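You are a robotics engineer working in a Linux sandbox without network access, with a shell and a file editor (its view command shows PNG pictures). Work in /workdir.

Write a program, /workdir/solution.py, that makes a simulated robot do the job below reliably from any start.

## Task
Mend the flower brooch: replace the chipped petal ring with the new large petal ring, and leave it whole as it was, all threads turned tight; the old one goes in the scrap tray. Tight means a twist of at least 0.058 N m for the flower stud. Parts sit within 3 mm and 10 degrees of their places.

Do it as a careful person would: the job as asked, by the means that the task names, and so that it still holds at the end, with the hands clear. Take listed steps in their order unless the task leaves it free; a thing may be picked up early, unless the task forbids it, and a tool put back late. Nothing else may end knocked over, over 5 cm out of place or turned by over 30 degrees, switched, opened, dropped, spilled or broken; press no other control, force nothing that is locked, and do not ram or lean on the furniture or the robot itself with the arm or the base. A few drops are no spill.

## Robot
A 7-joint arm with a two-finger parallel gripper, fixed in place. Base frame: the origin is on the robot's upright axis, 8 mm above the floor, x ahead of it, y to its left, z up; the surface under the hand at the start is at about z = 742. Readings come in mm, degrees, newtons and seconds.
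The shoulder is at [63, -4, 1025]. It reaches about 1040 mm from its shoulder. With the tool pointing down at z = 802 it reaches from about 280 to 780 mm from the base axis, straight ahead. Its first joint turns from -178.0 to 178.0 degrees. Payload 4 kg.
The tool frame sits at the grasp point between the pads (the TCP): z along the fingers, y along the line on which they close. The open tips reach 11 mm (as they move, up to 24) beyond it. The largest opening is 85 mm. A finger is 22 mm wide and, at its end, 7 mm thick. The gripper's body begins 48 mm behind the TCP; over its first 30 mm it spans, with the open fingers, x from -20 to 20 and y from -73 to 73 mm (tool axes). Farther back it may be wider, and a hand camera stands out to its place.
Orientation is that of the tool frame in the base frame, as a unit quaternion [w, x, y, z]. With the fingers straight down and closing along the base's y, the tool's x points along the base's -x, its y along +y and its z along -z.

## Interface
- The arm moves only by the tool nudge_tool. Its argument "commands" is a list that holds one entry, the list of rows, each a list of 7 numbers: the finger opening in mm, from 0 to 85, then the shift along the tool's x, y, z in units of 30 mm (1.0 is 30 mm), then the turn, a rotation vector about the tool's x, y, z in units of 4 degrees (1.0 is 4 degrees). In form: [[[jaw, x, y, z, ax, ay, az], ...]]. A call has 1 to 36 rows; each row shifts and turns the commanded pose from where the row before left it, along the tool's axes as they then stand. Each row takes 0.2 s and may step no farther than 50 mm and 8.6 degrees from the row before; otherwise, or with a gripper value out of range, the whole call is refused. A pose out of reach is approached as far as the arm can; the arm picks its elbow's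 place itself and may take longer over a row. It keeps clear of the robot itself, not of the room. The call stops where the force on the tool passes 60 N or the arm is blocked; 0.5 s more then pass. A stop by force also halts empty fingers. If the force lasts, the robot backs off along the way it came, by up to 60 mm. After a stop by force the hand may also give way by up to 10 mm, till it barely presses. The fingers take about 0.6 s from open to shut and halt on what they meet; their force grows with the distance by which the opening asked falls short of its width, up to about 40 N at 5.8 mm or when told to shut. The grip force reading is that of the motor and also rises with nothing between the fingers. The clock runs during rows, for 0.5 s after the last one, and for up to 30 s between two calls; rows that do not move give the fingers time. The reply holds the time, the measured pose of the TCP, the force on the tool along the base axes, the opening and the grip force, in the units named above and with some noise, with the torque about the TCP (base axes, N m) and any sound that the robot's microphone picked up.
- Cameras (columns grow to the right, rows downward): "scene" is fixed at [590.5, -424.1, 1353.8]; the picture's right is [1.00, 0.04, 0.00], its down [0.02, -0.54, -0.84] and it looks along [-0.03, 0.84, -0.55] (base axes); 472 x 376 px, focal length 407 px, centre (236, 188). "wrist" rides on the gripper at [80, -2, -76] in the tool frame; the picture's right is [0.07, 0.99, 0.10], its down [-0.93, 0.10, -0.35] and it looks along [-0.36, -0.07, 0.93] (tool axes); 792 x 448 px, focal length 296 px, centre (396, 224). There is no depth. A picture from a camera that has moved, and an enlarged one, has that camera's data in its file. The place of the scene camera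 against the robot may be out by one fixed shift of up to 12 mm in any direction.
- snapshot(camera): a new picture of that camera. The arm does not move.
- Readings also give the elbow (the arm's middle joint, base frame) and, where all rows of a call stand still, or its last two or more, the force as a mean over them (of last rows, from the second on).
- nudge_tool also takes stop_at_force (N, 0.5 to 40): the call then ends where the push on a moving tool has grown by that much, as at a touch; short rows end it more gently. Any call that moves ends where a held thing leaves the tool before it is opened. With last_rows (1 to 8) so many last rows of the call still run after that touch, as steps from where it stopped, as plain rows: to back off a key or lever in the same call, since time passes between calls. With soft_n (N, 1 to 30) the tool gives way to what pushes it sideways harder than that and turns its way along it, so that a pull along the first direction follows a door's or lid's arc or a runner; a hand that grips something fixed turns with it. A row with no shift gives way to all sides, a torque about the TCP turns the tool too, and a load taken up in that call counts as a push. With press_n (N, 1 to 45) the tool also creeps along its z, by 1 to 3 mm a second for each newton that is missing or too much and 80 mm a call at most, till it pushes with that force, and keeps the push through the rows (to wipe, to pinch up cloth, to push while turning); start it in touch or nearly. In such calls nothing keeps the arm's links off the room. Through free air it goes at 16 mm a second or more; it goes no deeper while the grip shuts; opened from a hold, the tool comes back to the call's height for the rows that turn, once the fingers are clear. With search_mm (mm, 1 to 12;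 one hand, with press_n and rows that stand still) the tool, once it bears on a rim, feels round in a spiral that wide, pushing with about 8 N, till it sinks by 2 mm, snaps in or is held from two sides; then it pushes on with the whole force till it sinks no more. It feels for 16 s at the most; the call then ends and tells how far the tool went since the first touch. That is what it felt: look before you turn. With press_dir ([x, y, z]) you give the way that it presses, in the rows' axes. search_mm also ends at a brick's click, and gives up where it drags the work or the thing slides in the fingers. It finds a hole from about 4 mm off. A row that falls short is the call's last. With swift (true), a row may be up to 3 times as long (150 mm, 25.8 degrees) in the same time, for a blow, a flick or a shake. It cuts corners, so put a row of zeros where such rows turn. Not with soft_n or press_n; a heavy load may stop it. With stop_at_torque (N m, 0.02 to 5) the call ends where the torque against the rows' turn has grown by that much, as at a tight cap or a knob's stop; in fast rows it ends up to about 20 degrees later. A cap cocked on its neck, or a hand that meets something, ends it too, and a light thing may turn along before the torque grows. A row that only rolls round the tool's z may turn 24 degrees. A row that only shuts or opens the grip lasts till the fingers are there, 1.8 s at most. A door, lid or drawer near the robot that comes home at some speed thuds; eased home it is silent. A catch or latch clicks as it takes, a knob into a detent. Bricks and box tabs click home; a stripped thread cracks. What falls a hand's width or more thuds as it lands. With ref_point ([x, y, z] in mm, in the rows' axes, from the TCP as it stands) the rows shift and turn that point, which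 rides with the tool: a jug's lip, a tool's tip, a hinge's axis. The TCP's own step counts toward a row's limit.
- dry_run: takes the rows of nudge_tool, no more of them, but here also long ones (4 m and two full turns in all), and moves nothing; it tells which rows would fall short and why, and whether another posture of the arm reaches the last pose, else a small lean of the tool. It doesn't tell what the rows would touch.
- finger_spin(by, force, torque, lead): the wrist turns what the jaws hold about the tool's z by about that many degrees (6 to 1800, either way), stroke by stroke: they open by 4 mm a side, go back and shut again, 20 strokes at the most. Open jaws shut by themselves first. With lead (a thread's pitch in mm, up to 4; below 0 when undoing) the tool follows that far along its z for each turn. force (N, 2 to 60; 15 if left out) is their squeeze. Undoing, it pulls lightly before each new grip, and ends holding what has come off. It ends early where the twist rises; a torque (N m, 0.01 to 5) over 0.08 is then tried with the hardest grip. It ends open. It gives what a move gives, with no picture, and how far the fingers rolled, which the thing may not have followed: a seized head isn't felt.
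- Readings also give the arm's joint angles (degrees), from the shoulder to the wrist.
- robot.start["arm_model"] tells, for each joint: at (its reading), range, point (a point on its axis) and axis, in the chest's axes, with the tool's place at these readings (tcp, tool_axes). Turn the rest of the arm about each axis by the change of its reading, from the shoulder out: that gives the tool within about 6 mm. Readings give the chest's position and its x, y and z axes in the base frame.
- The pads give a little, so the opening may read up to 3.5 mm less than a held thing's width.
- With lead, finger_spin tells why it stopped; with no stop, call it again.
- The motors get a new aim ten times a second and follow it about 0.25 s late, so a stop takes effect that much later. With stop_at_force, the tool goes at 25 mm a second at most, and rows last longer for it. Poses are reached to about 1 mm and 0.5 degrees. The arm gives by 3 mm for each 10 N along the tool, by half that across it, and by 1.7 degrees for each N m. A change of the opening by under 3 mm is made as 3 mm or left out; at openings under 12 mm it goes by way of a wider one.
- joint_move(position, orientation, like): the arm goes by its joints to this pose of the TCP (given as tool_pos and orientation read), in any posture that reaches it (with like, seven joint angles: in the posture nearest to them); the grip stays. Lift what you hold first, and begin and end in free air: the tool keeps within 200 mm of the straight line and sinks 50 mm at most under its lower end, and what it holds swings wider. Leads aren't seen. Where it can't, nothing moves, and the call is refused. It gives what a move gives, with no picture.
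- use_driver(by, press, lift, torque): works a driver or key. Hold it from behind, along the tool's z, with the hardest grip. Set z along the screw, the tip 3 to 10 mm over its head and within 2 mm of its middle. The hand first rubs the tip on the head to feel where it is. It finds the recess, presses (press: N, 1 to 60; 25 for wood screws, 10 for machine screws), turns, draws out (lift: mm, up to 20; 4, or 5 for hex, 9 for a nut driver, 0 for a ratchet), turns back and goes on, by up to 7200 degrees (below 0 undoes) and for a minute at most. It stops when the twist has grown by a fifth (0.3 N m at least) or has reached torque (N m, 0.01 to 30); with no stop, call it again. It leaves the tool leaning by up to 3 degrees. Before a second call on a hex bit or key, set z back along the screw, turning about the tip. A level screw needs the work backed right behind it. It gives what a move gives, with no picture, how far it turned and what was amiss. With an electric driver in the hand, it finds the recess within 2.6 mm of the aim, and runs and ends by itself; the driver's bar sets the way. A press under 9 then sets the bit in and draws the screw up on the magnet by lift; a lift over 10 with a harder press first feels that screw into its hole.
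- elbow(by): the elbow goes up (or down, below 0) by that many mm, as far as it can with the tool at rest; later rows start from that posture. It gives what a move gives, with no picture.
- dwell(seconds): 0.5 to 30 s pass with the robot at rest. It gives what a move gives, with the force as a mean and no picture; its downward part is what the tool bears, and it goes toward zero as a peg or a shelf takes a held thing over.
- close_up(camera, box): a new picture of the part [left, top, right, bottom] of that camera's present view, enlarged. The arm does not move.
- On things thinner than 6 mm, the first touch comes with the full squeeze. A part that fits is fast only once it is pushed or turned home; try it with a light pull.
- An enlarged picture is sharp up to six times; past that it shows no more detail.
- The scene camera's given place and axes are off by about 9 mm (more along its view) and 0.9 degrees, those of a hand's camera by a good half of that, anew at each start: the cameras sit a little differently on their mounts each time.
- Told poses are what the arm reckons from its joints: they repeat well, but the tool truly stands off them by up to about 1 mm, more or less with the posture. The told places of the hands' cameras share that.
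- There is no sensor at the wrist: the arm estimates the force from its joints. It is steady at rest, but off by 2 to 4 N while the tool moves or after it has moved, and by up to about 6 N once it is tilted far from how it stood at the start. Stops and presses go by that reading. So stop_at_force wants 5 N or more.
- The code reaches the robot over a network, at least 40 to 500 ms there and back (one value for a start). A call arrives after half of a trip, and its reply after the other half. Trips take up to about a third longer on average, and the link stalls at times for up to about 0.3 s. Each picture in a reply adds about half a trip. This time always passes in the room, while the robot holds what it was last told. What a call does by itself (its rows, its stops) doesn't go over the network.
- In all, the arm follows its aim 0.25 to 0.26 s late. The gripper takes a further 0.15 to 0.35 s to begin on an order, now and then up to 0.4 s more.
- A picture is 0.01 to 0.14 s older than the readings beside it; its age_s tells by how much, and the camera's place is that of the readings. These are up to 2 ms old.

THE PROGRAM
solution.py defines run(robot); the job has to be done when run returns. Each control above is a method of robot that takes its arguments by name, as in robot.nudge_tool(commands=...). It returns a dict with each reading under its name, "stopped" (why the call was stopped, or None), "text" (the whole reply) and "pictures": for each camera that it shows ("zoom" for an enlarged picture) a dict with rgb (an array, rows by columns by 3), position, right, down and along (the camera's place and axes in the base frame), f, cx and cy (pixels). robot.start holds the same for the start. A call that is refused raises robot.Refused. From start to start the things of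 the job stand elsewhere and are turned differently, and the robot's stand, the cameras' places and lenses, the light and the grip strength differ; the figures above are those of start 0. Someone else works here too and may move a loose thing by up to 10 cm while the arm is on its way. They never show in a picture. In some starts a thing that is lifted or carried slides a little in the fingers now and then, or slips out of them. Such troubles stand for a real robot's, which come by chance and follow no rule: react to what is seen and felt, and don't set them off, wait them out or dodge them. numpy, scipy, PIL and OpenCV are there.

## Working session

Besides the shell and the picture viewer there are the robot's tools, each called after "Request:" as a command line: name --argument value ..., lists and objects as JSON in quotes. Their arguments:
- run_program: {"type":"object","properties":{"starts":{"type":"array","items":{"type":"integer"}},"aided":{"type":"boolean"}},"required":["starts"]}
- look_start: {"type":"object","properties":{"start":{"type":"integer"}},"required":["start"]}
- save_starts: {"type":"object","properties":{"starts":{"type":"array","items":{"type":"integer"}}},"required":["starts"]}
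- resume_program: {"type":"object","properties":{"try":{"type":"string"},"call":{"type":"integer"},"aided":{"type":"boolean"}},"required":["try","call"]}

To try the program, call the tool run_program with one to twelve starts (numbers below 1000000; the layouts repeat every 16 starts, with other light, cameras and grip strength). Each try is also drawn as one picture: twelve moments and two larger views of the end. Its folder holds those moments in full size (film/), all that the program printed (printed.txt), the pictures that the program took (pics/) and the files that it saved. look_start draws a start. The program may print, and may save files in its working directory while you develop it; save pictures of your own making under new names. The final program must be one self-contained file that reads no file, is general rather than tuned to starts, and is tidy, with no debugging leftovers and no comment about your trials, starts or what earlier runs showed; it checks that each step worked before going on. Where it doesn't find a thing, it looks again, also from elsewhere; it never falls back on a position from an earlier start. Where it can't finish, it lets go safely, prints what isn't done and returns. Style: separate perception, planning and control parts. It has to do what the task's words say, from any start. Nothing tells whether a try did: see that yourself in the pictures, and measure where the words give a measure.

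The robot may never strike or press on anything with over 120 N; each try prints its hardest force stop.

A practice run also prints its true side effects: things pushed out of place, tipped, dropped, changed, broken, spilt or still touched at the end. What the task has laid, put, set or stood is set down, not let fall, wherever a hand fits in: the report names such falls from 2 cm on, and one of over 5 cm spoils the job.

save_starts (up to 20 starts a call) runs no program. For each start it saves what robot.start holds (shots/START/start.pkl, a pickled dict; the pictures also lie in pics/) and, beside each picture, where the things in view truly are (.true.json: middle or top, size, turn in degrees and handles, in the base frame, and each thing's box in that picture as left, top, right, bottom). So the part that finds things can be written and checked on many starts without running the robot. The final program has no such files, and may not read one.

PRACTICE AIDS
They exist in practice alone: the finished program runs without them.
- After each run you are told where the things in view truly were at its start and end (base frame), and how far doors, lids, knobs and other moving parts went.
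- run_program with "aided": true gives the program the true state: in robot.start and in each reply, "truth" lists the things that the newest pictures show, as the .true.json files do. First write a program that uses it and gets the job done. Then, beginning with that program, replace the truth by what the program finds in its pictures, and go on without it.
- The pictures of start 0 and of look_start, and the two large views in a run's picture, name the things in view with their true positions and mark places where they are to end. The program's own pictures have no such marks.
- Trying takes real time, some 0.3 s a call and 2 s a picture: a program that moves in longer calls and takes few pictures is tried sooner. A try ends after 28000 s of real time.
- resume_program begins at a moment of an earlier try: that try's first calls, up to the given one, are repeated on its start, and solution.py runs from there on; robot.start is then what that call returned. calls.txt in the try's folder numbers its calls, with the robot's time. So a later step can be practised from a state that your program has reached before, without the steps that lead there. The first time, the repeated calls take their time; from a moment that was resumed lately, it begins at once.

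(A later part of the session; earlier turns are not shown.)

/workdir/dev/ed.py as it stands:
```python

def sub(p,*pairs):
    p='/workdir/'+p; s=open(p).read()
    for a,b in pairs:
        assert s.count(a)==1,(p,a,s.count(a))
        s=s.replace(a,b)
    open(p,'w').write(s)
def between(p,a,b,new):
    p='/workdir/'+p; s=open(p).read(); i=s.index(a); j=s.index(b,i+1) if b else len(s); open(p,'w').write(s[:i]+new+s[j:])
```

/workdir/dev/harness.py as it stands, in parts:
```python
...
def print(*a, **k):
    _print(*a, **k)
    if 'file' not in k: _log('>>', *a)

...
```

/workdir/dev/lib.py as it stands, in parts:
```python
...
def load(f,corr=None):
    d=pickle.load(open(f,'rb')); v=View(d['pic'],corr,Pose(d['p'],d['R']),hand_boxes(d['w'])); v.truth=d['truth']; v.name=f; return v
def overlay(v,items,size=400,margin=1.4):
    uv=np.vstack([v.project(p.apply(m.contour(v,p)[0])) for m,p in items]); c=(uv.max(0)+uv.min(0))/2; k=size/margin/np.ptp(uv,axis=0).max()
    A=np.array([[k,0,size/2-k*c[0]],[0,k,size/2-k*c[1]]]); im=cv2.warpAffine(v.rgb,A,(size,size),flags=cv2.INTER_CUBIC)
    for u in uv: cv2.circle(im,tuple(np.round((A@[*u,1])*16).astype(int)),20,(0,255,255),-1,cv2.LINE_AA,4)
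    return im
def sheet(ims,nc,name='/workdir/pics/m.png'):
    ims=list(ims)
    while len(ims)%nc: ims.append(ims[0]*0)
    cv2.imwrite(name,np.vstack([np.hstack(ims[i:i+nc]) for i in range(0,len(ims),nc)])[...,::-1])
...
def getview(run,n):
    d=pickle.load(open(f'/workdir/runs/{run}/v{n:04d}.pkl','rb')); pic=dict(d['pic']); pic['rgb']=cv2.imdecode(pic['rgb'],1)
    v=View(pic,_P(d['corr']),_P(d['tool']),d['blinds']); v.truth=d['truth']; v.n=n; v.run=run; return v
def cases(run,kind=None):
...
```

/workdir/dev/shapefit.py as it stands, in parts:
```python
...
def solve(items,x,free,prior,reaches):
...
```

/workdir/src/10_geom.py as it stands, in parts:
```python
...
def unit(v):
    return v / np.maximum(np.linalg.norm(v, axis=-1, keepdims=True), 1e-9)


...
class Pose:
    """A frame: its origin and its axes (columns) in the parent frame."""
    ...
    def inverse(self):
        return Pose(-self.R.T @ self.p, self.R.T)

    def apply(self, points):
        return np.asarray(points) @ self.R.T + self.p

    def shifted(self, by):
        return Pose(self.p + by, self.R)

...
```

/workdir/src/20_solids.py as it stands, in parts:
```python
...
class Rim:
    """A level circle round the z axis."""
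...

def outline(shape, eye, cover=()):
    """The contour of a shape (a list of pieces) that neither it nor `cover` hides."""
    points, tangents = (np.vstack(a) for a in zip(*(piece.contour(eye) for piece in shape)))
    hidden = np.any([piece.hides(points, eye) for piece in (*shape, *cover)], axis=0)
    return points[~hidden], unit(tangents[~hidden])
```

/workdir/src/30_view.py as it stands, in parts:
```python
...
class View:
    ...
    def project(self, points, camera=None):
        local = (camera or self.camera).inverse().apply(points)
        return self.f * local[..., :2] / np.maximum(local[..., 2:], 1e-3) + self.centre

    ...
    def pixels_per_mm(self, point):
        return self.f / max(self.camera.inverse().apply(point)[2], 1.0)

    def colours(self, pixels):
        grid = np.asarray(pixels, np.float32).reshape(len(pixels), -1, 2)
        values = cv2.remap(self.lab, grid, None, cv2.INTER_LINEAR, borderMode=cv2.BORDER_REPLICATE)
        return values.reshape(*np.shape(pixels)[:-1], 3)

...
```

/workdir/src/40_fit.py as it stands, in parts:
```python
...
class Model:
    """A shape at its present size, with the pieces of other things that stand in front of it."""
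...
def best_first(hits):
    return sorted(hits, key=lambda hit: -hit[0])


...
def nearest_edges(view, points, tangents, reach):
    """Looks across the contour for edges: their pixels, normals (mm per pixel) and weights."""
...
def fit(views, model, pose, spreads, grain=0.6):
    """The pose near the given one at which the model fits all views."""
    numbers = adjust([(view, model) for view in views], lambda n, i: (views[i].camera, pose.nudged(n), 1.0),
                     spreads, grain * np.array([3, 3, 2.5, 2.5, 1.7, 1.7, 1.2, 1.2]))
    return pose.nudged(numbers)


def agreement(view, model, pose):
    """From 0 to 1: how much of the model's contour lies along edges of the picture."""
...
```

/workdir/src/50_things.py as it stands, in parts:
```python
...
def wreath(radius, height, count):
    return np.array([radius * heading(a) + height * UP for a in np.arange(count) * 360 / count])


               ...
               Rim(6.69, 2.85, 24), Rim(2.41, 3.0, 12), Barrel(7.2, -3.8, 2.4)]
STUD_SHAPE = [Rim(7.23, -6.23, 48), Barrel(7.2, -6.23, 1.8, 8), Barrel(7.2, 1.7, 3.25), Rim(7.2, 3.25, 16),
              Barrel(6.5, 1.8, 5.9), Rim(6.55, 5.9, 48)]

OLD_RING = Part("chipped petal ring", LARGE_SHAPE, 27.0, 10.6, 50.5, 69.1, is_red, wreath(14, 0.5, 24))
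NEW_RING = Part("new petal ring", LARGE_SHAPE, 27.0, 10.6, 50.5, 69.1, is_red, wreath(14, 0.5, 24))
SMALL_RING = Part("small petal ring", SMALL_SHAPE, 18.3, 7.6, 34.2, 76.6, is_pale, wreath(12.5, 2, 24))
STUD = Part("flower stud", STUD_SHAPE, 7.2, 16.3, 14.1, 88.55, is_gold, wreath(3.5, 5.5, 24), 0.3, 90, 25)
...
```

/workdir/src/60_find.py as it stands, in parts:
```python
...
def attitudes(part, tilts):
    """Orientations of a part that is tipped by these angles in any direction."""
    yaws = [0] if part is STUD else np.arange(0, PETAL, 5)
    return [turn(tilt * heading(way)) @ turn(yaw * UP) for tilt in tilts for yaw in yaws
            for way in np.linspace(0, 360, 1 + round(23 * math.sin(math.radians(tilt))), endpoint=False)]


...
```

```bash
cd /workdir && cat > dev/lg.sh <<'E'
# compact log: lg.sh run [from-pattern]
sed -n "/${2:-.}/,\$p" /workdir/runs/$1/log.txt | sed -E 's/ [0-9]+s\]/]/; s/  +/ /g; s/ yaw -?[0-9.]+ tilt/ t/; s/\(true yaw [-0-9.]+ tilt/(t/; s/petal //; s/\[ /[/g; s/ \]/]/g' | cut -c1-${3:-170}
E
for s in 0 6 2 8; do echo == $s; sh dev/lg.sh 013_start$s DROPPED | grep -v "SET_DOWN\|TAKE_UP\|box \|HELD.*tilt [01]\.\|feel 6 -> -0\|RECOVER"; done
```

```text
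== 0
[45] DROPPED new ring [564.2 395.5 882.3]
[48] meas new [48] None None TRUE [569.0, 366.0, 748.0] t 0
[48] meas new [48] [568.7 365.9 747.9] t 1.3 [0.77] ERR [-0.3 -0.1 -0.1] yaw 0.3 (t 0)
[52] meas new [48, 52] [568.8 365.9 747.8] t 0.2 [0.75, 0.81] ERR [-0.2 -0.1 -0.2] yaw 0.3 (t 0)
[52] UPRIGHT after 0
[55] meas new [55] [568.6 365.8 747.8] t 0.5 [0.77] ERR [-0.4 -0.2 -0.2] yaw 0.2 (t 0)
[59] meas new [55, 59] [568.6 365.9 747.6] t 0.1 [0.77, 0.82] ERR [-0.4 -0.1 -0.4] yaw 0.2 (t 0)
[74] meas new [74] None None TRUE [593.0, 431.0, 748.0] t 0
[74] meas new [74] [592.8 431.4 747.7] t 0.3 [0.73] ERR [-0.2 0.4 -0.3] yaw 0.0 (t 0)
[78] meas new [74, 78] [593. 431.5 747.3] t 0.2 [0.7, 0.72] ERR [-0. 0.5 -0.7] yaw 0.0 (t 0)
[78] UPRIGHT after 0
[81] meas new [81] [592.8 431.2 747.6] t 0.7 [0.72] ERR [-0.2 0.2 -0.4] yaw -0.0 (t 0)
[85] meas new [81, 85] [592.9 431.2 747.9] t 0.9 [0.7, 0.71] ERR [-0.1 0.2 -0.1] yaw 0.1 (t 0)
[95] DROPPED new ring [567. 382. 882.7]
[98] meas new [98] [571.6 391.1 747.8] t 0.4 [0.72] ERR [-0.4 0.1 -0.2] yaw -0.6 (t 0)
[102] meas new [98, 102] [571.6 391.1 746.9] t 0.5 [0.73, 0.77] ERR [-0.4 0.1 -1.1] yaw -0.6 (t 0)
[102] UPRIGHT after 0
== 6
[46] DROPPED new ring [493. 435.4 895.]
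[49] meas new [49] None None TRUE [515.0, 417.0, 761.0] t 0
[49] meas new [49] [515. 416.6 760.5] t 0.5 [0.78] ERR [0. -0.4 -0.5] yaw 0.2 (t 0)
[53] meas new [49, 53] [515.1 416.7 761.3] t 0.3 [0.77, 0.84] ERR [0.1 -0.3 0.3] yaw 0.2 (t 0)
[53] UPRIGHT after 0
[56] meas new [56] [515. 416.8 760.5] t 0.2 [0.78] ERR [0. -0.2 -0.5] yaw 0.2 (t 0)
[60] meas new [56, 60] [515. 416.7 761.4] t 0.5 [0.8, 0.83] ERR [-0. -0.3 0.4] yaw 0.2 (t 0)
[75] meas new [75] None None TRUE [510.0, 467.0, 761.0] t 0
[75] meas new [75] [510.1 467.6 760.4] t 0.1 [0.78] ERR [0.1 0.6 -0.6] yaw 0.4 (t 0)
[79] meas new [75, 79] [510.2 467.6 760.5] t 0.2 [0.75, 0.81] ERR [0.2 0.6 -0.5] yaw 0.4 (t 0)
[79] UPRIGHT after 0
[82] meas new [82] [510.2 467.1 760.3] t 0.6 [0.77] ERR [0.2 0.1 -0.7] yaw 0.3 (t 0)
[86] meas new [82, 86] [510.2 467.1 760.9] t 0.4 [0.78, 0.82] ERR [0.2 0.1 -0.1] yaw 0.4 (t 0)
[96] DROPPED new ring [504.8 427.6 894.1]
[99] meas new [99] None None TRUE [489.0, 405.0, 761.0] t 0
[99] meas new [99] [489.3 404.9 760.4] t 1.4 [0.78] ERR [0.3 -0.1 -0.6] yaw -0.6 (t 0)
[103] meas new [99, 103] [489.4 404.8 760.9] t 0.4 [0.79, 0.86] ERR [0.4 -0.2 -0.1] yaw -0.5 (t 0)
[103] UPRIGHT after 0
== 2
[51] DROPPED new ring [443.5 537.9 894.4]
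[54] meas new [54] None None TRUE [455.0, 503.0, 761.0] t 14
[54] meas new [54] [454. 503.6 761.7] t 14.2 [0.83] ERR [-1. 0.6 0.7] yaw 1.0 (t 14)
[58] meas new [54, 58] [454. 503.5 760.8] t 13.7 [0.83, 0.85] ERR [-1. 0.5 -0.2] yaw 1.0 (t 14)
[76] meas new [76] [426.4 560.4 760.1] t 0.2 [0.85] ERR [-0.6 0.4 1.1] yaw -0.4 (t 0)
[79] meas new [79] [426.3 560.2 760.4] t 0.2 [0.83] ERR [-0.7 0.2 1.4] yaw -0.4 (t 0)
[83] meas new [79, 83] [426.5 560.2 760.3] t 0.2 [0.82, 0.83] ERR [-0.5 0.2 1.3] yaw -0.5 (t 0)
[83] UPRIGHT after 1
[86] meas new [86] [426.3 560.3 760.2] t 0.4 [0.83] ERR [-0.7 0.3 1.2] yaw -0.4 (t 0)
[90] meas new [86, 90] [426.5 560.4 760.] t 0.2 [0.83, 0.84] ERR [-0.5 0.4 1.] yaw -0.5 (t 0)
[106] meas new [106] None None TRUE [459.0, 600.0, 759.0] t 0
[106] meas new [106] [458.2 600.1 760.3] t 0.1 [0.84] ERR [-0.8 0.1 1.3] yaw 0.0 (t 0)
[110] meas new [106, 110] [458.2 600. 760.5] t 0.5 [0.86, 0.84] ERR [-0.8 -0. 1.5] yaw 0.0 (t 0)
[110] UPRIGHT after 0
[113] meas new [113] [458.1 600.1 760.2] t 0.2 [0.83] ERR [-0.9 0.1 1.2] yaw 0.0 (t 0)
[117] meas new [113, 117] [458.2 600. 760.4] t 0.3 [0.84, 0.84] ERR [-0.8 -0. 1.4] yaw 0.0 (t 0)
[124] meas new [124] [453.2 601.1 790.9] t 0.5 [0.84] HELD [-1. 0.2 20.2] tilt 10.0 w 48.8 ERR [-0.8 0.1 -0.1] yaw 0.0 (t 0)
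[128] DROPPED new ring [443.9 538.2 894.1]
[131] spot new 131 45 [] TRUE [416.0, 492.0, 760.0] t 180
[131] meas new [131] None None TRUE [416.0, 492.0, 760.0] t 180
[131] HUNT new ring [443.3 538.9 759.9]
[133] spot new 133 220 ['0.59 [415.4 491.1 759.9] 180'] TRUE [416.0, 492.0, 760.0] t 180
[139] meas new [133] [415.4 491.6 759.4] t 178.6 [0.79] ERR [-0.6 -0.4 -0.6] yaw -0.3 (t 180)
[141] meas new [133, 141] [415.4 491.8 758.5] t 178.1 [0.76, 0.85] ERR [-0.6 -0.2 -1.5] yaw -0.2 (t 180)
[143] meas new [141, 143] [415.4 491.8 759.] t 179.1 [0.85, 0.83] ERR [-0.6 -0.2 -1.] yaw -0.2 (t 180)
[147] meas new [143, 147] [415.4 491.8 759.6] t 179.6 [0.83, 0.75] ERR [-0.6 -0.2 -0.4] yaw -0.3 (t 180)
[152] SETBACK the new ring is not in the fingers
[156] meas new [156] [415.4 491.6 752.2] t 2.5 [0.81] ERR [-0.6 0.6 -6.8] yaw -0.3 (t 180)
[160] meas new [156, 160] [415.4 491.6 759.3] t 179.5 [0.81, 0.83] ERR [-0.6 0.6 0.3] yaw -0.2 (t 180)
[168] SETBACK the new ring is not in the fingers
[172] meas new [172] [414.7 491.3 751.9] t 0.7 [0.82] ERR [-1.3 0.3 -7.1] yaw -0.2 (t 180)
[176] meas new [172, 176] [414.9 491.4 759.5] t 179.6 [0.81, 0.81] ERR [-1.1 0.4 0.5] yaw -0.2 (t 180)
[185] SETBACK the new ring is not in the fingers
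[189] meas new [189] [414.8 491.4 751.6] t 1.0 [0.82] ERR [-1.2 0.4 -7.4] yaw -0.2 (t 180)
[193] meas new [189, 193] [415. 491.3 759.7] t 179.4 [0.8, 0.82] ERR [-1. 0.3 0.7] yaw -0.1 (t 180)
[200] SETBACK the new ring is not in the fingers
== 8
[44] DROPPED new ring [472.7 397.6 881.3]
[47] meas new [47] None None TRUE [463.0, 365.0, 749.0] t 13
[47] meas new [47] [463.6 365.1 749.] t 12.7 [0.8] ERR [0.6 0.1 -0.] yaw -0.8 (t 13)
[51] meas new [47, 51] [463.6 365.1 749.2] t 12.4 [0.81, 0.87] ERR [0.6 0.1 0.2] yaw -0.8 (t 13)
[69] meas new [69] [481.6 425.2 747.2] t 0.4 [0.79] ERR [0.6 0.2 -0.8] yaw -0.4 (t 0)
[72] meas new [72] [481.6 425.6 747.8] t 0.4 [0.74] ERR [0.6 0.6 -0.2] yaw -0.5 (t 0)
[76] meas new [72, 76] [481.5 425.6 747.1] t 0.1 [0.74, 0.75] ERR [0.5 0.6 -0.9] yaw -0.5 (t 0)
[76] UPRIGHT after 1
[79] meas new [79] [481.5 425.5 747.6] t 1.1 [0.72] ERR [0.5 0.5 -0.4] yaw -0.6 (t 0)
[83] meas new [79, 83] [481.4 425.4 747.6] t 0.6 [0.72, 0.8] ERR [0.4 0.4 -0.4] yaw -0.5 (t 0)
[98] meas new [98] None None TRUE [514.0, 458.0, 748.0] t 0
[98] meas new [98] [514.2 458.2 747.3] t 0.2 [0.77] ERR [0.2 0.2 -0.7] yaw 0.3 (t 0)
[102] meas new [98, 102] [514.2 458.1 747.6] t 0.8 [0.78, 0.81] ERR [0.2 0.1 -0.4] yaw 0.3 (t 0)
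[102] UPRIGHT after 0
[105] meas new [105] [514.2 458.5 747.5] t 0.4 [0.78] ERR [0.2 0.5 -0.5] yaw 0.3 (t 0)
[109] meas new [105, 109] [514.2 458.6 747.1] t 0.2 [0.78, 0.79] ERR [0.2 0.6 -0.9] yaw 0.4 (t 0)
[120] DROPPED new ring [481.6 425.7 881.7]
[123] spot new 123 45 [] TRUE [515.0, 522.0, 748.0] t 180
[123] meas new [123] None None TRUE [515.0, 522.0, 748.0] t 180
[123] HUNT new ring [481.9 425.3 747.6]
[131] spot new 131 220 ['0.47 [510.9 512.2 758.6] 180'] TRUE [515.0, 522.0, 748.0] t 180
[131] meas new [131] [516.1 522.8 747.6] t 179.6 [0.65] ERR [1.1 0.8 -0.4] yaw 0.1 (t 180)
[133] meas new [131, 133] [515.7 522.7 747.8] t 179.3 [0.65, 0.87] ERR [0.7 0.7 -0.2] yaw 0.2 (t 180)
[135] meas new [133, 135] [515.6 522.7 747.8] t 179.1 [0.88, 0.82] ERR [0.6 0.7 -0.2] yaw 0.0 (t 180)
[139] meas new [135, 139] [515.5 522.3 747.5] t 179.6 [0.87, 0.78] ERR [0.5 0.3 -0.5] yaw -0.0 (t 180)
[145] SETBACK the new ring is not in the fingers
[149] meas new [149] [515.8 522.9 740.2] t 1.1 [0.77] ERR [0.8 0.9 -7.8] yaw 0.0 (t 180)
[153] meas new [149, 153] [515.7 522.9 747.4] t 179.2 [0.84, 0.75] ERR [0.7 0.9 -0.6] yaw 0.1 (t 180)
[161] SETBACK the new ring is not in the fingers
[165] meas new [165] [515.8 523.2 740.2] t 1.8 [0.74] ERR [0.8 0.2 -7.8] yaw -0.1 (t 180)
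[169] meas new [165, 169] [515.6 523. 747.5] t 179.5 [0.84, 0.8] ERR [0.6 0. -0.5] yaw -0.1 (t 180)
[176] SETBACK the new ring is not in the fingers
[180] meas new [180] [515.9 524. 740.2] t 1.0 [0.76] ERR [-0.1 0. -7.8] yaw -0.1 (t 180)
[184] meas new [180, 184] [515.9 523.9 747.] t 178.9 [0.84, 0.86] ERR [-0.1 -0.1 -1.] yaw -0.1 (t 180)
[193] SETBACK the new ring is not in the fingers
```

```bash
cd /workdir && for s in 1 3 5 7; do echo == $s; sh dev/lg.sh 013_start$s DROPPED 125 | grep -v "SET_DOWN\|TAKE_UP\|box \|HELD.*tilt [01]\.\|feel 6 -> -0\|RECOVER\|spot \|meas flower \[[0-9]*\] .*\] ERR\|meas flower \[[0-9]*\] None" | sed -E 's/ yaw [-0-9.]+//; s/meas flower //'; done
```

```text
== 1
[69] DROPPED flower stud [510.9 374.9 895.8]
[76] [73, 76] [508.6 348. 766.9] t 0.1 [0.88, 0.91] ERR [0.6 -0. -0.1] (t 0)
[76] UPRIGHT after 0
[82] [79, 82] [508.5 348.1 766.6] t 0.2 [0.85, 0.91] ERR [0.5 0.1 -0.4] (t 0)
[92] DROPPED flower stud [513.2 388.7 897.8]
[98] [95, 98] [528.7 400.8 768.4] t 27.7 [0.67, 0.65] ERR [-0.3 -0.2 1.4] (t 148)
[107] [107] [521. 412.3 801.4] t 39.8 [0.64] HELD [3.5 1.1 16.5] tilt 12.2 w 13.7 ERR [-1. -1.7 6.4] (t 1
[111] [111] [513.2 389.4 797.1] t 0.5 [0.6] HELD [3.4 1.3 16.5] tilt 11.8 w 13.7 ERR [1.2 -4.6 4.1] (t 1
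[115] feel 6 -> 3.8 calls 2 F [0.6, -1.5, 0.2]
[124] [121, 124] [512.5 394.7 769.1] t 3.3 [0.81, 0.74] ERR [0.5 -0.3 3.1] (t 173)
[124] UPRIGHT after 1
[130] [127, 130] [512.5 394.8 769.] t 3.1 [0.79, 0.74] ERR [0.5 -0.2 3.] (t 173)
[138] [138] [513.7 394.3 801.6] t 12.8 [0.67] HELD [1.2 -1.2 17.] tilt 9.6 w 13.7 ERR [0.7 -2.7 4.6] (t 
[142] DROPPED flower stud [510.3 360.3 898.3]
[145] HUNT flower stud [511.8 359.3 766.1]
[155] [148, 155] None None TRUE [490.0, 375.0, 765.0] t 87
[157] [153, 157] [490.4 373.4 764.8] t 27.4 [0.6, 0.64] ERR [0.4 -1.6 -0.2] (t 87)
[159] [157, 159] [489.6 373.9 767.3] t 157.4 [0.75, 0.71] ERR [-0.4 -1.1 2.3] (t 87)
[162] [159, 162] [490.8 373.5 766.5] t 14.0 [0.5, 0.64] ERR [0.8 -1.5 1.5] (t 87)
[171] SETBACK the flower stud cannot be made out in the fingers
[173] LEAVE
[178] feel 0.0 -> 27.1 calls 2 F [-0.6, -2.8, 0.4]
[185] [182, 185] None None TRUE [512.0, 391.0, 765.0] t 87
[185] HUNT flower stud [514.1 389.5 989.2]
[196] [189, 196] None None TRUE [512.0, 391.0, 765.0] t 87
[198] [189, 198] [513.1 391.2 764.] t 154.5 [0.74, 0.69] ERR [1.1 0.2 -1.] (t 87)
[200] [198, 200] [512.8 390.8 767.3] t 155.1 [0.69, 0.7] ERR [0.8 -0.2 2.3] (t 87)
[203] [200, 203] None None TRUE [512.0, 391.0, 765.0] t 87
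[206] [194, 206] [513.1 391. 764.2] t 154.6 [0.78, 0.7] ERR [1.1 0. -0.8] (t 87)
[208] [206, 208] [513. 390.7 767.] t 158.3 [0.7, 0.69] ERR [1. -0.3 2.] (t 87)
[211] [208, 211] None None TRUE [512.0, 391.0, 765.0] t 87
[222] [215, 222] [501.7 264.9 829.7] t 17.5 [0.83, 0.74] ERR [-10.3 -126.1 64.7] (t 87)
[232] [225, 232] None None TRUE [512.0, 391.0, 765.0] t 87
[242] [235, 242] None None TRUE [512.0, 391.0, 765.0] t 87
[276] [271, 276] [698.7 138.3 769.4] t 3.3 [0.78, 0.82] ERR [186.7 -252.7 4.4] (t 87)
[278] [276, 278] [699.8 138.7 763.7] t 5.6 [0.92, 0.79] ERR [187.8 -252.3 -1.3] (t 87)
[281] [278, 281] [697.5 139.4 772.5] t 33.3 [0.6, 0.77] ERR [185.5 -251.6 7.5] (t 87)
[288] feel 0.0 -> 11.3 calls 2 F [0.4, -0.8, 1.7]
[288] SETBACK something is in the way at the flower stud
[295] [292, 295] None None TRUE [512.0, 391.0, 765.0] t 87
[295] HUNT flower stud [697.5 139.4 772.5]
[314] [309, 314] [697.7 140.8 771.] t 2.7 [0.77, 0.87] ERR [185.7 -250.2 6.] (t 87)
[316] [314, 316] [698.3 141.2 766.8] t 3.6 [0.87, 0.9] ERR [186.3 -249.8 1.8] (t 87)
[319] [316, 319] [697.9 143.2 769.2] t 154.6 [0.8, 0.63] ERR [185.9 -247.8 4.2] (t 87)
[328] feel 0.0 -> 18.8 calls 2 F [-1.1, 0.8, 1.6]
[328] SETBACK something is in the way at the flower stud
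[335] [332, 335] None None TRUE [512.0, 391.0, 765.0] t 87
[339] [332, 339] [701.1 144.6 773.2] t 8.2 [0.67, 0.51] ERR [189.1 -246.4 8.2] (t 87)
[339] UPRIGHT after 3
== 3
[69] DROPPED flower stud [583.3 271.2 891.9]
[72] HUNT flower stud [583.4 271.1 761.8]
[82] [75, 82] None None TRUE [531.0, 234.0, 760.0] t 87
[84] [74, 84] None None TRUE [531.0, 234.0, 760.0] t 87
[86] [74, 86] None None TRUE [531.0, 234.0, 760.0] t 87
[96] [89, 96] None None TRUE [531.0, 234.0, 760.0] t 87
[98] [88, 98] None None TRUE [531.0, 234.0, 760.0] t 87
[108] [101, 108] None None TRUE [531.0, 234.0, 760.0] t 87
[110] [100, 110] None None TRUE [531.0, 234.0, 760.0] t 87
[112] [102, 112] None None TRUE [531.0, 234.0, 760.0] t 87
[122] [114, 122] None None TRUE [531.0, 234.0, 760.0] t 87
[124] [115, 124] None None TRUE [531.0, 234.0, 760.0] t 87
[135] [128, 135] None None TRUE [531.0, 234.0, 760.0] t 87
[137] [128, 137] None None TRUE [531.0, 234.0, 760.0] t 87
[148] [140, 148] [530.6 233.6 760.6] t 155.0 [0.64, 0.53] ERR [-0.4 -0.4 0.6] (t 87)
[150] [148, 150] [529.1 232.1 762.4] t 178.8 [0.64, 0.64] ERR [-1.9 -1.9 2.4] (t 87)
[153] [150, 153] None None TRUE [531.0, 234.0, 760.0] t 87
[156] [140, 156] None None TRUE [531.0, 234.0, 760.0] t 87
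[172] SETBACK the flower stud was not found
== 5
[82] DROPPED flower stud [637.5 259.5 893.7]
[88] [85, 88] [604.4 283.6 761.] t 0.3 [0.83, 0.87] ERR [-0.6 -0.4 -1.] (t 0)
[88] UPRIGHT after 0
[94] [91, 94] [604.5 283.3 759.7] t 176.8 [0.87, 0.63] ERR [-0.5 -0.7 -2.3] (t 0)
[105] [105] [603.9 279.4 796.5] t 12.9 [0.61] HELD [3. 0.1 13.] tilt 12.3 w 14.1 ERR [0.9 -3.6 3.5] (t 2)
[109] DROPPED flower stud [636.2 260.5 892.9]
[112] HUNT flower stud [636.2 257.5 761.3]
[122] [115, 122] None None TRUE [537.0, 222.0, 761.0] t 87
[124] [114, 124] None None TRUE [537.0, 222.0, 761.0] t 87
[126] [115, 126] None None TRUE [537.0, 222.0, 761.0] t 87
[128] [114, 128] None None TRUE [537.0, 222.0, 761.0] t 87
[138] [131, 138] None None TRUE [537.0, 222.0, 761.0] t 87
[140] [130, 140] None None TRUE [537.0, 222.0, 761.0] t 87
[142] [132, 142] None None TRUE [537.0, 222.0, 761.0] t 87
[152] [145, 152] None None TRUE [537.0, 222.0, 761.0] t 87
[154] [144, 154] None None TRUE [537.0, 222.0, 761.0] t 87
[156] [145, 156] [536.3 222.1 764.6] t 159.7 [0.59, 0.55] ERR [-0.7 0.1 3.6] (t 87)
[158] [156, 158] [536.3 220.9 770.] t 162.4 [0.53, 0.56] ERR [-0.7 -1.1 9.] (t 87)
[161] [158, 161] None None TRUE [537.0, 222.0, 761.0] t 87
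[164] [144, 164] None None TRUE [537.0, 222.0, 761.0] t 87
[174] [167, 174] None None TRUE [537.0, 222.0, 761.0] t 87
[176] [166, 176] None None TRUE [537.0, 222.0, 761.0] t 87
[178] [172, 178] None None TRUE [537.0, 222.0, 761.0] t 87
[180] [167, 180] None None TRUE [537.0, 222.0, 761.0] t 87
[199] [193, 199] None None TRUE [537.0, 222.0, 761.0] t 87
[201] [193, 201] None None TRUE [537.0, 222.0, 761.0] t 87
[203] [192, 203] None None TRUE [537.0, 222.0, 761.0] t 87
[205] [192, 205] None None TRUE [537.0, 222.0, 761.0] t 87
[215] [209, 215] None None TRUE [537.0, 222.0, 761.0] t 87
[217] [208, 217] None None TRUE [537.0, 222.0, 761.0] t 87
[219] [208, 219] None None TRUE [537.0, 222.0, 761.0] t 87
[221] [209, 221] None None TRUE [537.0, 222.0, 761.0] t 87
[229] SETBACK the flower stud was not found
== 7
[68] DROPPED flower stud [398.3 542.7 886.9]
[74] [71, 74] [412.7 513.8 756.4] t 0.2 [0.8, 0.89] ERR [-1.3 -0.2 0.4] (t 0)
[74] UPRIGHT after 0
[80] [77, 80] [412.6 514. 756.5] t 0.3 [0.84, 0.86] ERR [-1.4 -0. 0.5] (t 0)
[93] DROPPED flower stud [391.2 555.4 887.]
[99] [96, 99] [400.9 532.8 756.3] t 6.4 [0.79, 0.75] ERR [-1.1 -0.2 0.3] (t 0)
[99] UPRIGHT after 0
[105] [102, 105] [400.8 532.5 756.1] t 0.3 [0.84, 0.87] ERR [-1.2 -0.5 0.1] (t 0)
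[110] feel 0.0 -> 1.1 calls 1 F [-1.7, 0.3, 1.3]
[117] DROPPED flower stud [391.4 555.5 888.5]
[120] HUNT flower stud [390.9 555.8 755.6]
[130] [123, 130] None None TRUE [372.0, 481.0, 755.0] t 87
[132] [122, 132] [371.1 479.9 756.9] t 154.0 [0.74, 0.68] ERR [-0.9 -1.1 1.9] (t 87)
[134] [132, 134] [371.3 479.7 755.4] t 154.7 [0.71, 0.66] ERR [-0.7 -1.3 0.4] (t 87)
[137] [134, 137] [370.6 480.3 756.3] t 23.8 [0.5, 0.59] ERR [-1.4 -0.7 1.3] (t 87)
[146] [146] [359.3 485.7 785.7] t 153.7 [0.59] HELD [0.4 -0.5 18.9] tilt 174.9 w 14.8 ERR [-0.7 -0.3 2.7]
[151] [151] [391.4 555.4 788.9] t 104.1 [0.58] HELD [0.6 -0.5 19.4] tilt 175.4 w 14.8 ERR [-0.6 -1.6 1.9]
[154] feel 0.0 -> 4.2 calls 2 F [1.2, 1.0, 0.2]
[154] SETBACK the flower stud finds no rest there
[156] LEAVE
[163] [163] [395.2 556.1 789.1] t 103.4 [0.58] HELD [-0. -0.6 19.5] tilt 175.4 w 14.8 ERR [-0.8 -1.9 1.1]
[168] feel 0.0 -> 4.3 calls 4 F [0.4, 1.4, 3.5]
[171] feel 0.0 -> 28.3 calls 3 F [-0.5, 0.4, 4.2]
[179] [176, 179] [392.3 554.3 756.8] t 6.3 [0.93, 0.76] ERR [-0.7 -0.7 0.8] (t 0)
[179] UPRIGHT after 1
```

```bash
cd /workdir && cat >> dev/lib.py <<'E'
def crop(v,p,mm,px=160,tag=''):
    u=v.project(np.array(p,float)); k=px/(v.pixels_per_mm(np.array(p,float))*mm)
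    im=cv2.warpAffine(v.rgb,np.array([[k,0,px/2-k*u[0]],[0,k,px/2-k*u[1]]]),(px,px),flags=cv2.INTER_CUBIC); cv2.putText(im,tag,(2,11),0,.4,(0,255,255)); return im
E
cat > dev/t7.py <<'E'
exec(open('/workdir/dev/lib.py').read())
ims=[]
for s,ns in ((1,(73,76,95,98,107,121,124,145,157,159,162,171,182,185,203,211)),(3,(72,148,150,153)),(5,(85,94,105,158,161)),(7,(71,74,134,137,146,151,179))):
    for n in ns:
        v=getview(f'013_start{s}',n); t=v.truth['flower stud']; ims.append(crop(v,t['centre'],32,180,f"{s}:{n} t{t['tilt']}"))
print(t)
sheet(ims,8)
E
python3 dev/t7.py
```

```text
{'name': 'flower stud', 'centre': [393.0, 555.0, 756.0], 'size': [15.0, 15.0, 17.0], 'yaw': -93.0, 'tilt': 0, 'foot_top_z': [747.0, 764.0]}
```

View /workdir/pics/m.png

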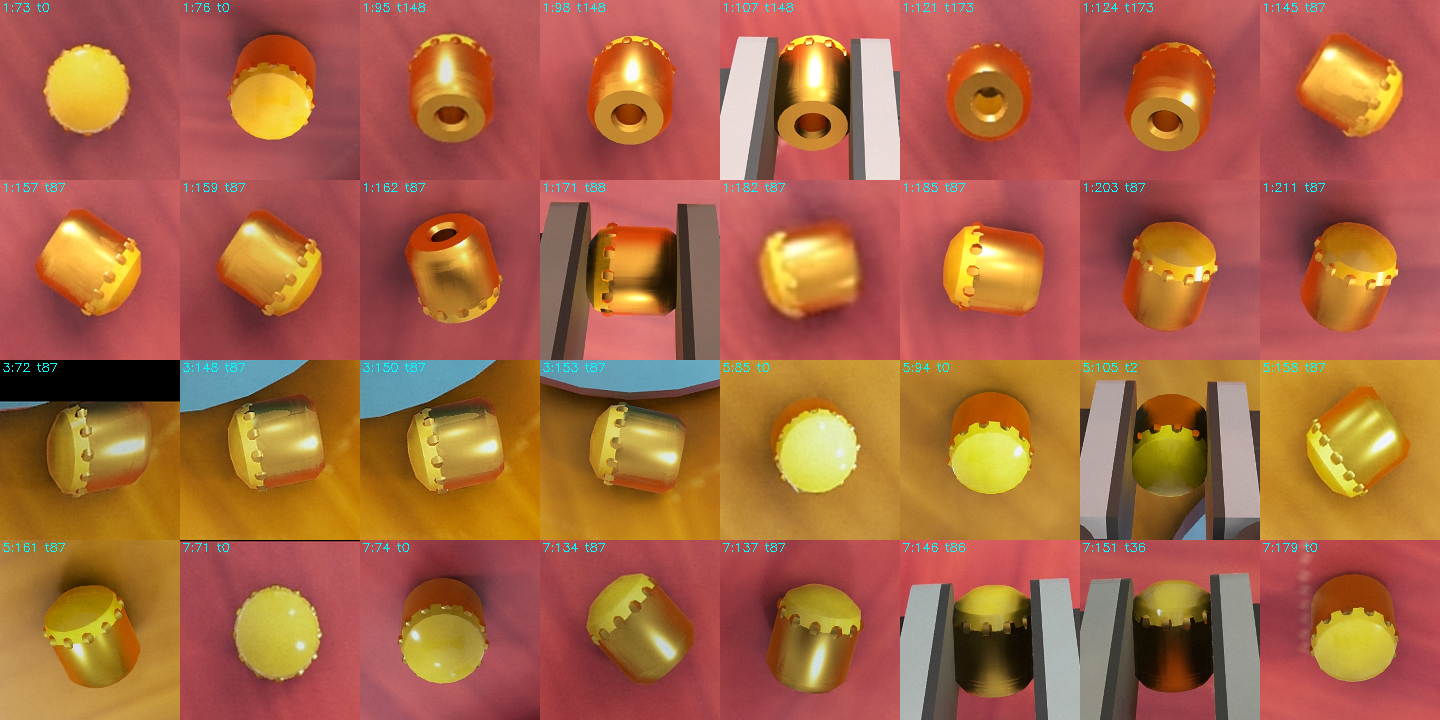

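```bash
cd /workdir && python3 - <<'E'
exec(open('/workdir/dev/ed.py').read())
sub('src/20_solids.py',("def outline(",'''class Lathe:
    """A convex, turned solid, given as (radius, height) from its foot up; its contour is its two flanks."""

    def __init__(self, *profile):
        self.radii, self.heights = np.transpose(profile)
        self.flank = np.array([[*(a + t * (b - a)), *unit(b - a)] for a, b in zip(np.array(profile), profile[1:])
                               for t in np.linspace(0, 1, round(math.dist(a, b)) + 2)[1:-1]])

    def contour(self, eye):
        radius, height, outward, upward = self.flank.T
        cos = (radius + outward / upward * (eye[2] - height)) / max(math.hypot(*eye[:2]), 1e-6)
        flank, spread = np.tile(self.flank[np.abs(cos) < 1], (2, 1)), np.arccos(cos[np.abs(cos) < 1])
        angles = math.atan2(eye[1], eye[0]) + np.r_[spread, -spread]
        sides = np.column_stack([np.cos(angles), np.sin(angles), np.ones(len(angles))])
        return sides * flank[:, [0, 0, 1]], sides * flank[:, [2, 2, 3]]

    def hides(self, points, eye):
        probes = points + np.reshape([0.3, 0.8, 1.6, 3, 5, 8, 12], (-1, 1, 1)) * unit(eye - points)
        radii = np.interp(probes[..., 2], self.heights, self.radii, left=0, right=0)
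        return np.any(np.hypot(probes[..., 0], probes[..., 1]) < radii - 0.03, axis=0)


def outline('''))
between('src/50_things.py','STUD_SHAPE =','\nOLD_RING =','''STUD_SHAPE = [Lathe((4.7, -8.15), (7.2, -6.2), (7.2, 3.0), (6.55, 5.7), (3.4, 7.4), (0, 8.15)),
              Rim(2.2, -8.15, 20), Rim(4.7, -8.15, 32), Rim(7.2, -6.2, 40), Rim(6.55, 5.7, 40)]
''')
E
cat > dev/t8.py <<'E'
exec(open('/workdir/dev/lib.py').read())
from multiprocessing import Pool
groups=[(1,(73,76)),(1,(95,98)),(1,(107,)),(1,(121,124)),(1,(159,162)),(1,(171,)),(1,(185,203)),(3,(150,153)),(5,(85,94)),(5,(105,)),(5,(158,161)),(7,(71,74)),(7,(134,137)),(7,(146,)),(7,(151,))]
def work(g):
    s,ns=g; r=f'013_start{s}'; vs=[getview(r,n) for n in ns]; t=vs[-1].truth['flower stud']; size=next(cases(r))['size']; m=Model(STUD_SHAPE,size); res=[]
    for R in attitudes(STUD,(t['tilt'],)):
        p=Pose(np.array(t['centre'],float),R); p=fit(vs,m,p,[1,1,1,4,4,4],0.3); res.append((np.mean([agreement(v,m,p) for v in vs]),p))
    res=best_first(res); p=res[0][1]
    print(g,t['tilt'],round(p.tilt),p.p-t['centre'],[round(agreement(v,m,p),2) for v in vs],'next %.2f'%max([s for s,q in res if q.R[:,2]@p.R[:,2]<0.8]+[0]))
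    return [overlay(v,[(m,p)],200) for v in vs],(r,ns,size,p.p,p.R)
with Pool(4) as P: out=P.map(work,groups)
sheet(sum([o[0] for o in out],[]),7); pickle.dump([o[1] for o in out],open('dev/studs.pkl','wb'))
E
nproc; python3 dev/t8.py
```

```text
2
(1, (121, 124)) 173 175 [-0.03 -0.22  0.46] [0.61, 0.66] next 0.00
(1, (171,)) 88 80 [ 0.9  -0.36 -0.26] [0.58] next 0.56
(5, (85, 94)) 0 1 [-0.06 -0.73 -0.61] [0.76, 0.86] next 0.00
(5, (105,)) 2 2 [ 0.2  -0.59 -0.15] [0.74] next 0.00
(5, (158, 161)) 87 87 [ 0.26 -0.08  1.14] [0.21, 0.76] next 0.38
(7, (151,)) 36 34 [-0.2  -0.69  0.56] [0.37] next 0.25
(1, (95, 98)) 148 142 [ 0.04 -0.68  0.53] [0.56, 0.57] next 0.45
(3, (150, 153)) 87 87 [-0.26 -0.49  0.15] [0.43, 0.35] next 0.36
(1, (107,)) 148 147 [-0.41 -0.4   0.42] [0.45] next 0.33
(1, (185, 203)) 87 86 [ 0.07 -0.08 -0.02] [0.61, 0.72] next 0.42
(7, (146,)) 86 83 [-0.32  0.13 -0.37] [0.43] next 0.35
(1, (73, 76)) 0 1 [0.63 0.03 0.01] [0.85, 0.92] next 0.00
(1, (159, 162)) 87 81 [ 0.57 -0.67 -0.03] [0.55, 0.63] next 0.55
(7, (71, 74)) 0 4 [-1.1  -0.12  0.47] [0.7, 0.76] next 0.00
(7, (134, 137)) 87 83 [-0.32 -0.72  0.48] [0.44, 0.52] next 0.37
```

View /workdir/pics/m.png

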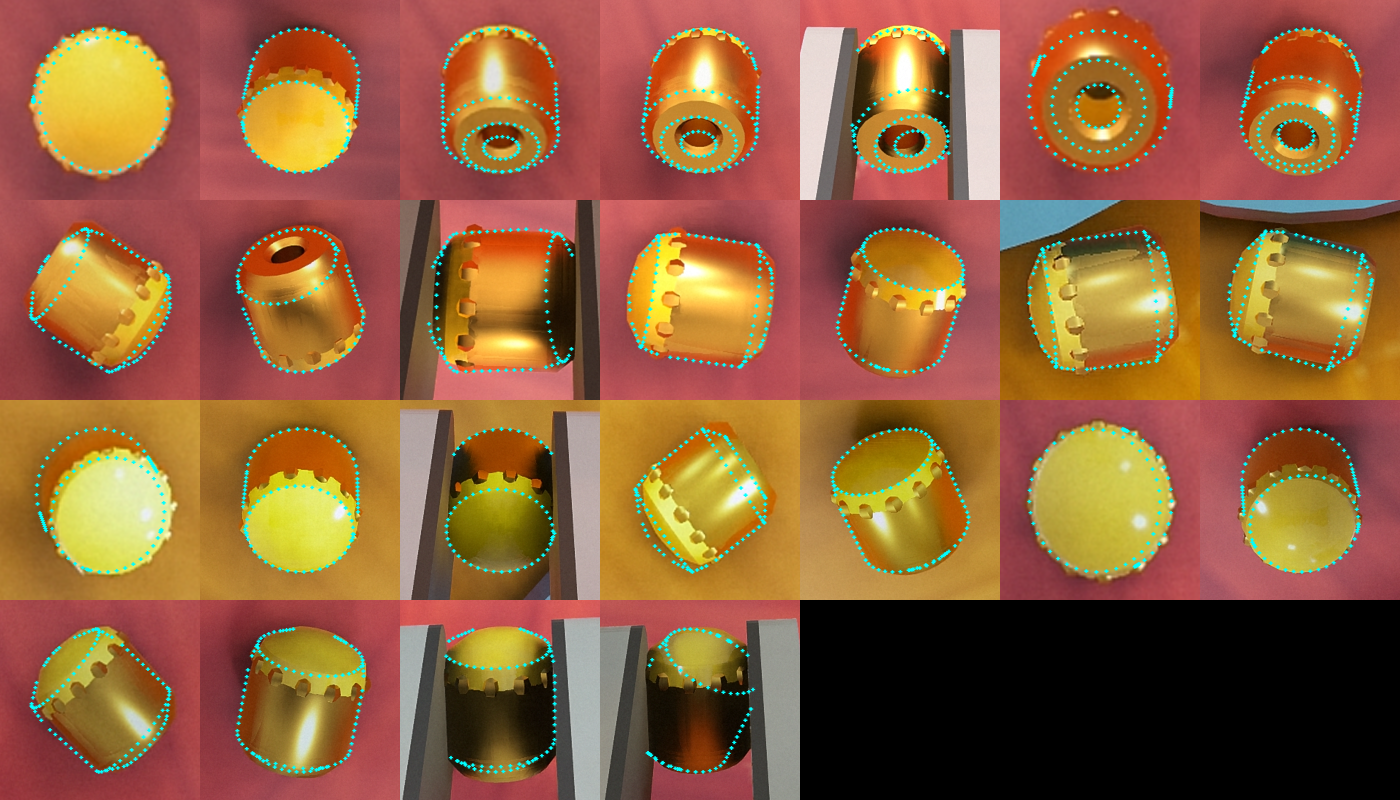

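```bash
cd /workdir && tail -qn1 runs/013_start*/log.txt; python3 - <<'E'
exec(open('/workdir/dev/ed.py').read())
between('src/20_solids.py','class Lathe:','    def hides(self, points, eye):\n        probes','''class Lathe:
    """A convex, turned solid, given as (radius, height) from its foot up."""

    def __init__(self, *profile, count=72):
        self.radii, self.heights = np.transpose(profile)
        self.surface, self.count = np.vstack([Rim(radius, height, 60).points for radius, height in profile]), count

    def contour(self, eye):
        u = unit(np.cross(eye, [1.0, 0.01, 0.0]))
        rays = (self.surface - eye) @ np.column_stack([u, np.cross(unit(eye), u), unit(eye)])
        corners = cv2.convexHull((rays[:, :2] / rays[:, 2:]).astype(np.float32), returnPoints=False).ravel()
        loop = self.surface[np.append(corners, corners[0])]
        sides = np.diff(loop, axis=0)
        way = np.r_[0, np.cumsum(np.linalg.norm(np.cross(sides, eye), axis=1))]
        part, side = np.modf(np.interp((np.arange(self.count) + 0.5) / self.count, way / way[-1], np.arange(len(way))))
        side = side.astype(int)
        return loop[side] + part[:, None] * sides[side], sides[side]

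''')
E
cat > dev/t9.py <<'E'
exec(open('/workdir/dev/lib.py').read())
from scipy.spatial import cKDTree
def shape(q):
    rf,zf,zc,rb,zb,rc,zc2,zm,zt,rh=q
    return [Lathe((rf,zf),(rb,zc),(rb,zb),(rc,zc2),(3.4,zm),(0,zt)),Rim(rh,zf,20),Rim(rf,zf,32),Rim(rc,zc2,40)]
q=np.array([5.2,-8.9,-6.2,7.2,3.0,6.55,5.7,7.4,8.0,2.5])
S=[]
for r,ns,size,p,R in pickle.load(open('dev/studs.pkl','rb')):
    for n in ns:
        if (r[-1],n) not in (('7',151),('1',73),('7',71),('5',85)): S.append([getview(r,n),size,Pose(p,R)])
for it in range(5):
    E=[]
    for s in S:
        v,size,p=s; m=Model(shape(q),size); p=s[2]=fit([v],m,p,[.3,.3,.3,4,4,4],0.4 if it<2 else 0.25)
        P,T=m.contour(v,p); E.append(nearest_edges(v,p.apply(P),T@p.R.T,0.6 if it<3 else 0.4))
    def res(x):
        out=[(x[:10]-q)*0.5,[(x[2]+6.2)*30]]
        for i,((v,size,p),(e,a,w)) in enumerate(zip(S,E)):
            p=p.shifted(p.R[:,2]*x[10+i]); P,T=outline(shape(x[:10]),p.inverse().apply(v.camera.p)/size); P=p.apply(P*size); u=v.project(P); n=unit(v.project(P+0.1*T@p.R.T)-u)[:,::-1]*[1,-1]
            k=cKDTree(u).query(e)[1]; out.append(np.sum((u[k]-e)*n[k],1)*np.sign(np.sum(n[k]*a,1))/v.pixels_per_mm(p.p)*w)
        return np.concatenate(out)
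    x=np.r_[q,np.zeros(len(S))]; r0=res(x); J=np.array([np.clip((res(x+d)-r0)/0.02,-30,30) for d in 0.02*np.eye(len(x))]); J[:,11:]=np.where(np.abs(J[:,11:])>1.5,0,J[:,11:]); W=J/(1+(r0/0.15)**2); x=x-np.linalg.solve(W@J.T+0.1*np.eye(len(x)),W@r0); q=x[:10]; print(q)
ims=[]
for v,size,p in S:
    m=Model(shape(q),size); p=fit([v],m,p,[.3,.3,.3,4,4,4],0.25); im=overlay(v,[(m,p)],200); cv2.putText(im,f"{agreement(v,m,p):.2f} {p.tilt:.0f}/{v.truth['flower stud']['tilt']}",(2,12),0,.45,(255,255,255)); ims.append(im)
    best=[]
    for z in np.arange(2,4.1,.25):
        P=wreath(7.4,z,140); vis=~m.shape[0].hides(P,p.inverse().apply(v.camera.p)/size); c=v.colours(v.project(p.apply(P*size))); d=(np.roll(c,2,0)-np.roll(c,-2,0))[vis]; ang=np.arange(140)[vis]*2*np.pi/140
        best+=[(round(np.linalg.norm(np.exp(1j*k*ang)@d)/np.sqrt(len(d)*np.sum(d*d)/2+1e-6),2),z,k) for k in range(11,19)]
    print(max(best),end=' ')
sheet(ims,7)
E
time python3 dev/t9.py | sed 's/np.float64//g'
```

```text
[102 242s] UPRIGHT after 0
[339 1178s] UPRIGHT after 3
[200 457s] RECOVER
[172 643s] RECOVER
[229 821s] RECOVER
[103 225s] UPRIGHT after 0
[179 558s] UPRIGHT after 1
[193 421s] RECOVER
[ 5.31 -8.71 -6.2   7.22  3.09  6.56  5.74  7.56  8.02  2.54]
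[ 5.44 -8.56 -6.2   7.22  3.22  6.56  5.77  7.69  8.1   2.65]
[ 5.54 -8.45 -6.2   7.22  3.33  6.57  5.78  7.78  8.15  2.81]
[ 5.61 -8.39 -6.2   7.22  3.38  6.57  5.77  7.83  8.17  2.92]
[ 5.66 -8.34 -6.2   7.22  3.46  6.56  5.76  7.86  8.19  2.96]
((0.59), (4.0), 14) ((0.67), (3.5), 13) ((0.59), (2.5), 13) ((0.62), (2.75), 14) ((0.88), (4.0), 12) ((0.61), (4.0), 12) ((0.3), (2.0), 11) ((0.3), (2.0), 11) ((0.28), (4.0), 12) ((0.67), (3.5), 11) ((0.71), (3.25), 12) ((0.56), (4.0), 12) ((0.62), (3.5), 13) ((0.74), (4.0), 13) ((0.52), (3.25), 13) ((0.76), (3.0), 13) ((0.63), (3.75), 11) ((0.5), (4.0), 14) ((0.64), (4.0), 13) ((0.35), (2.75), 11) ((0.5), (3.0), 13) 
real	0m3.764s
user	0m4.285s
sys	0m0.181s
```

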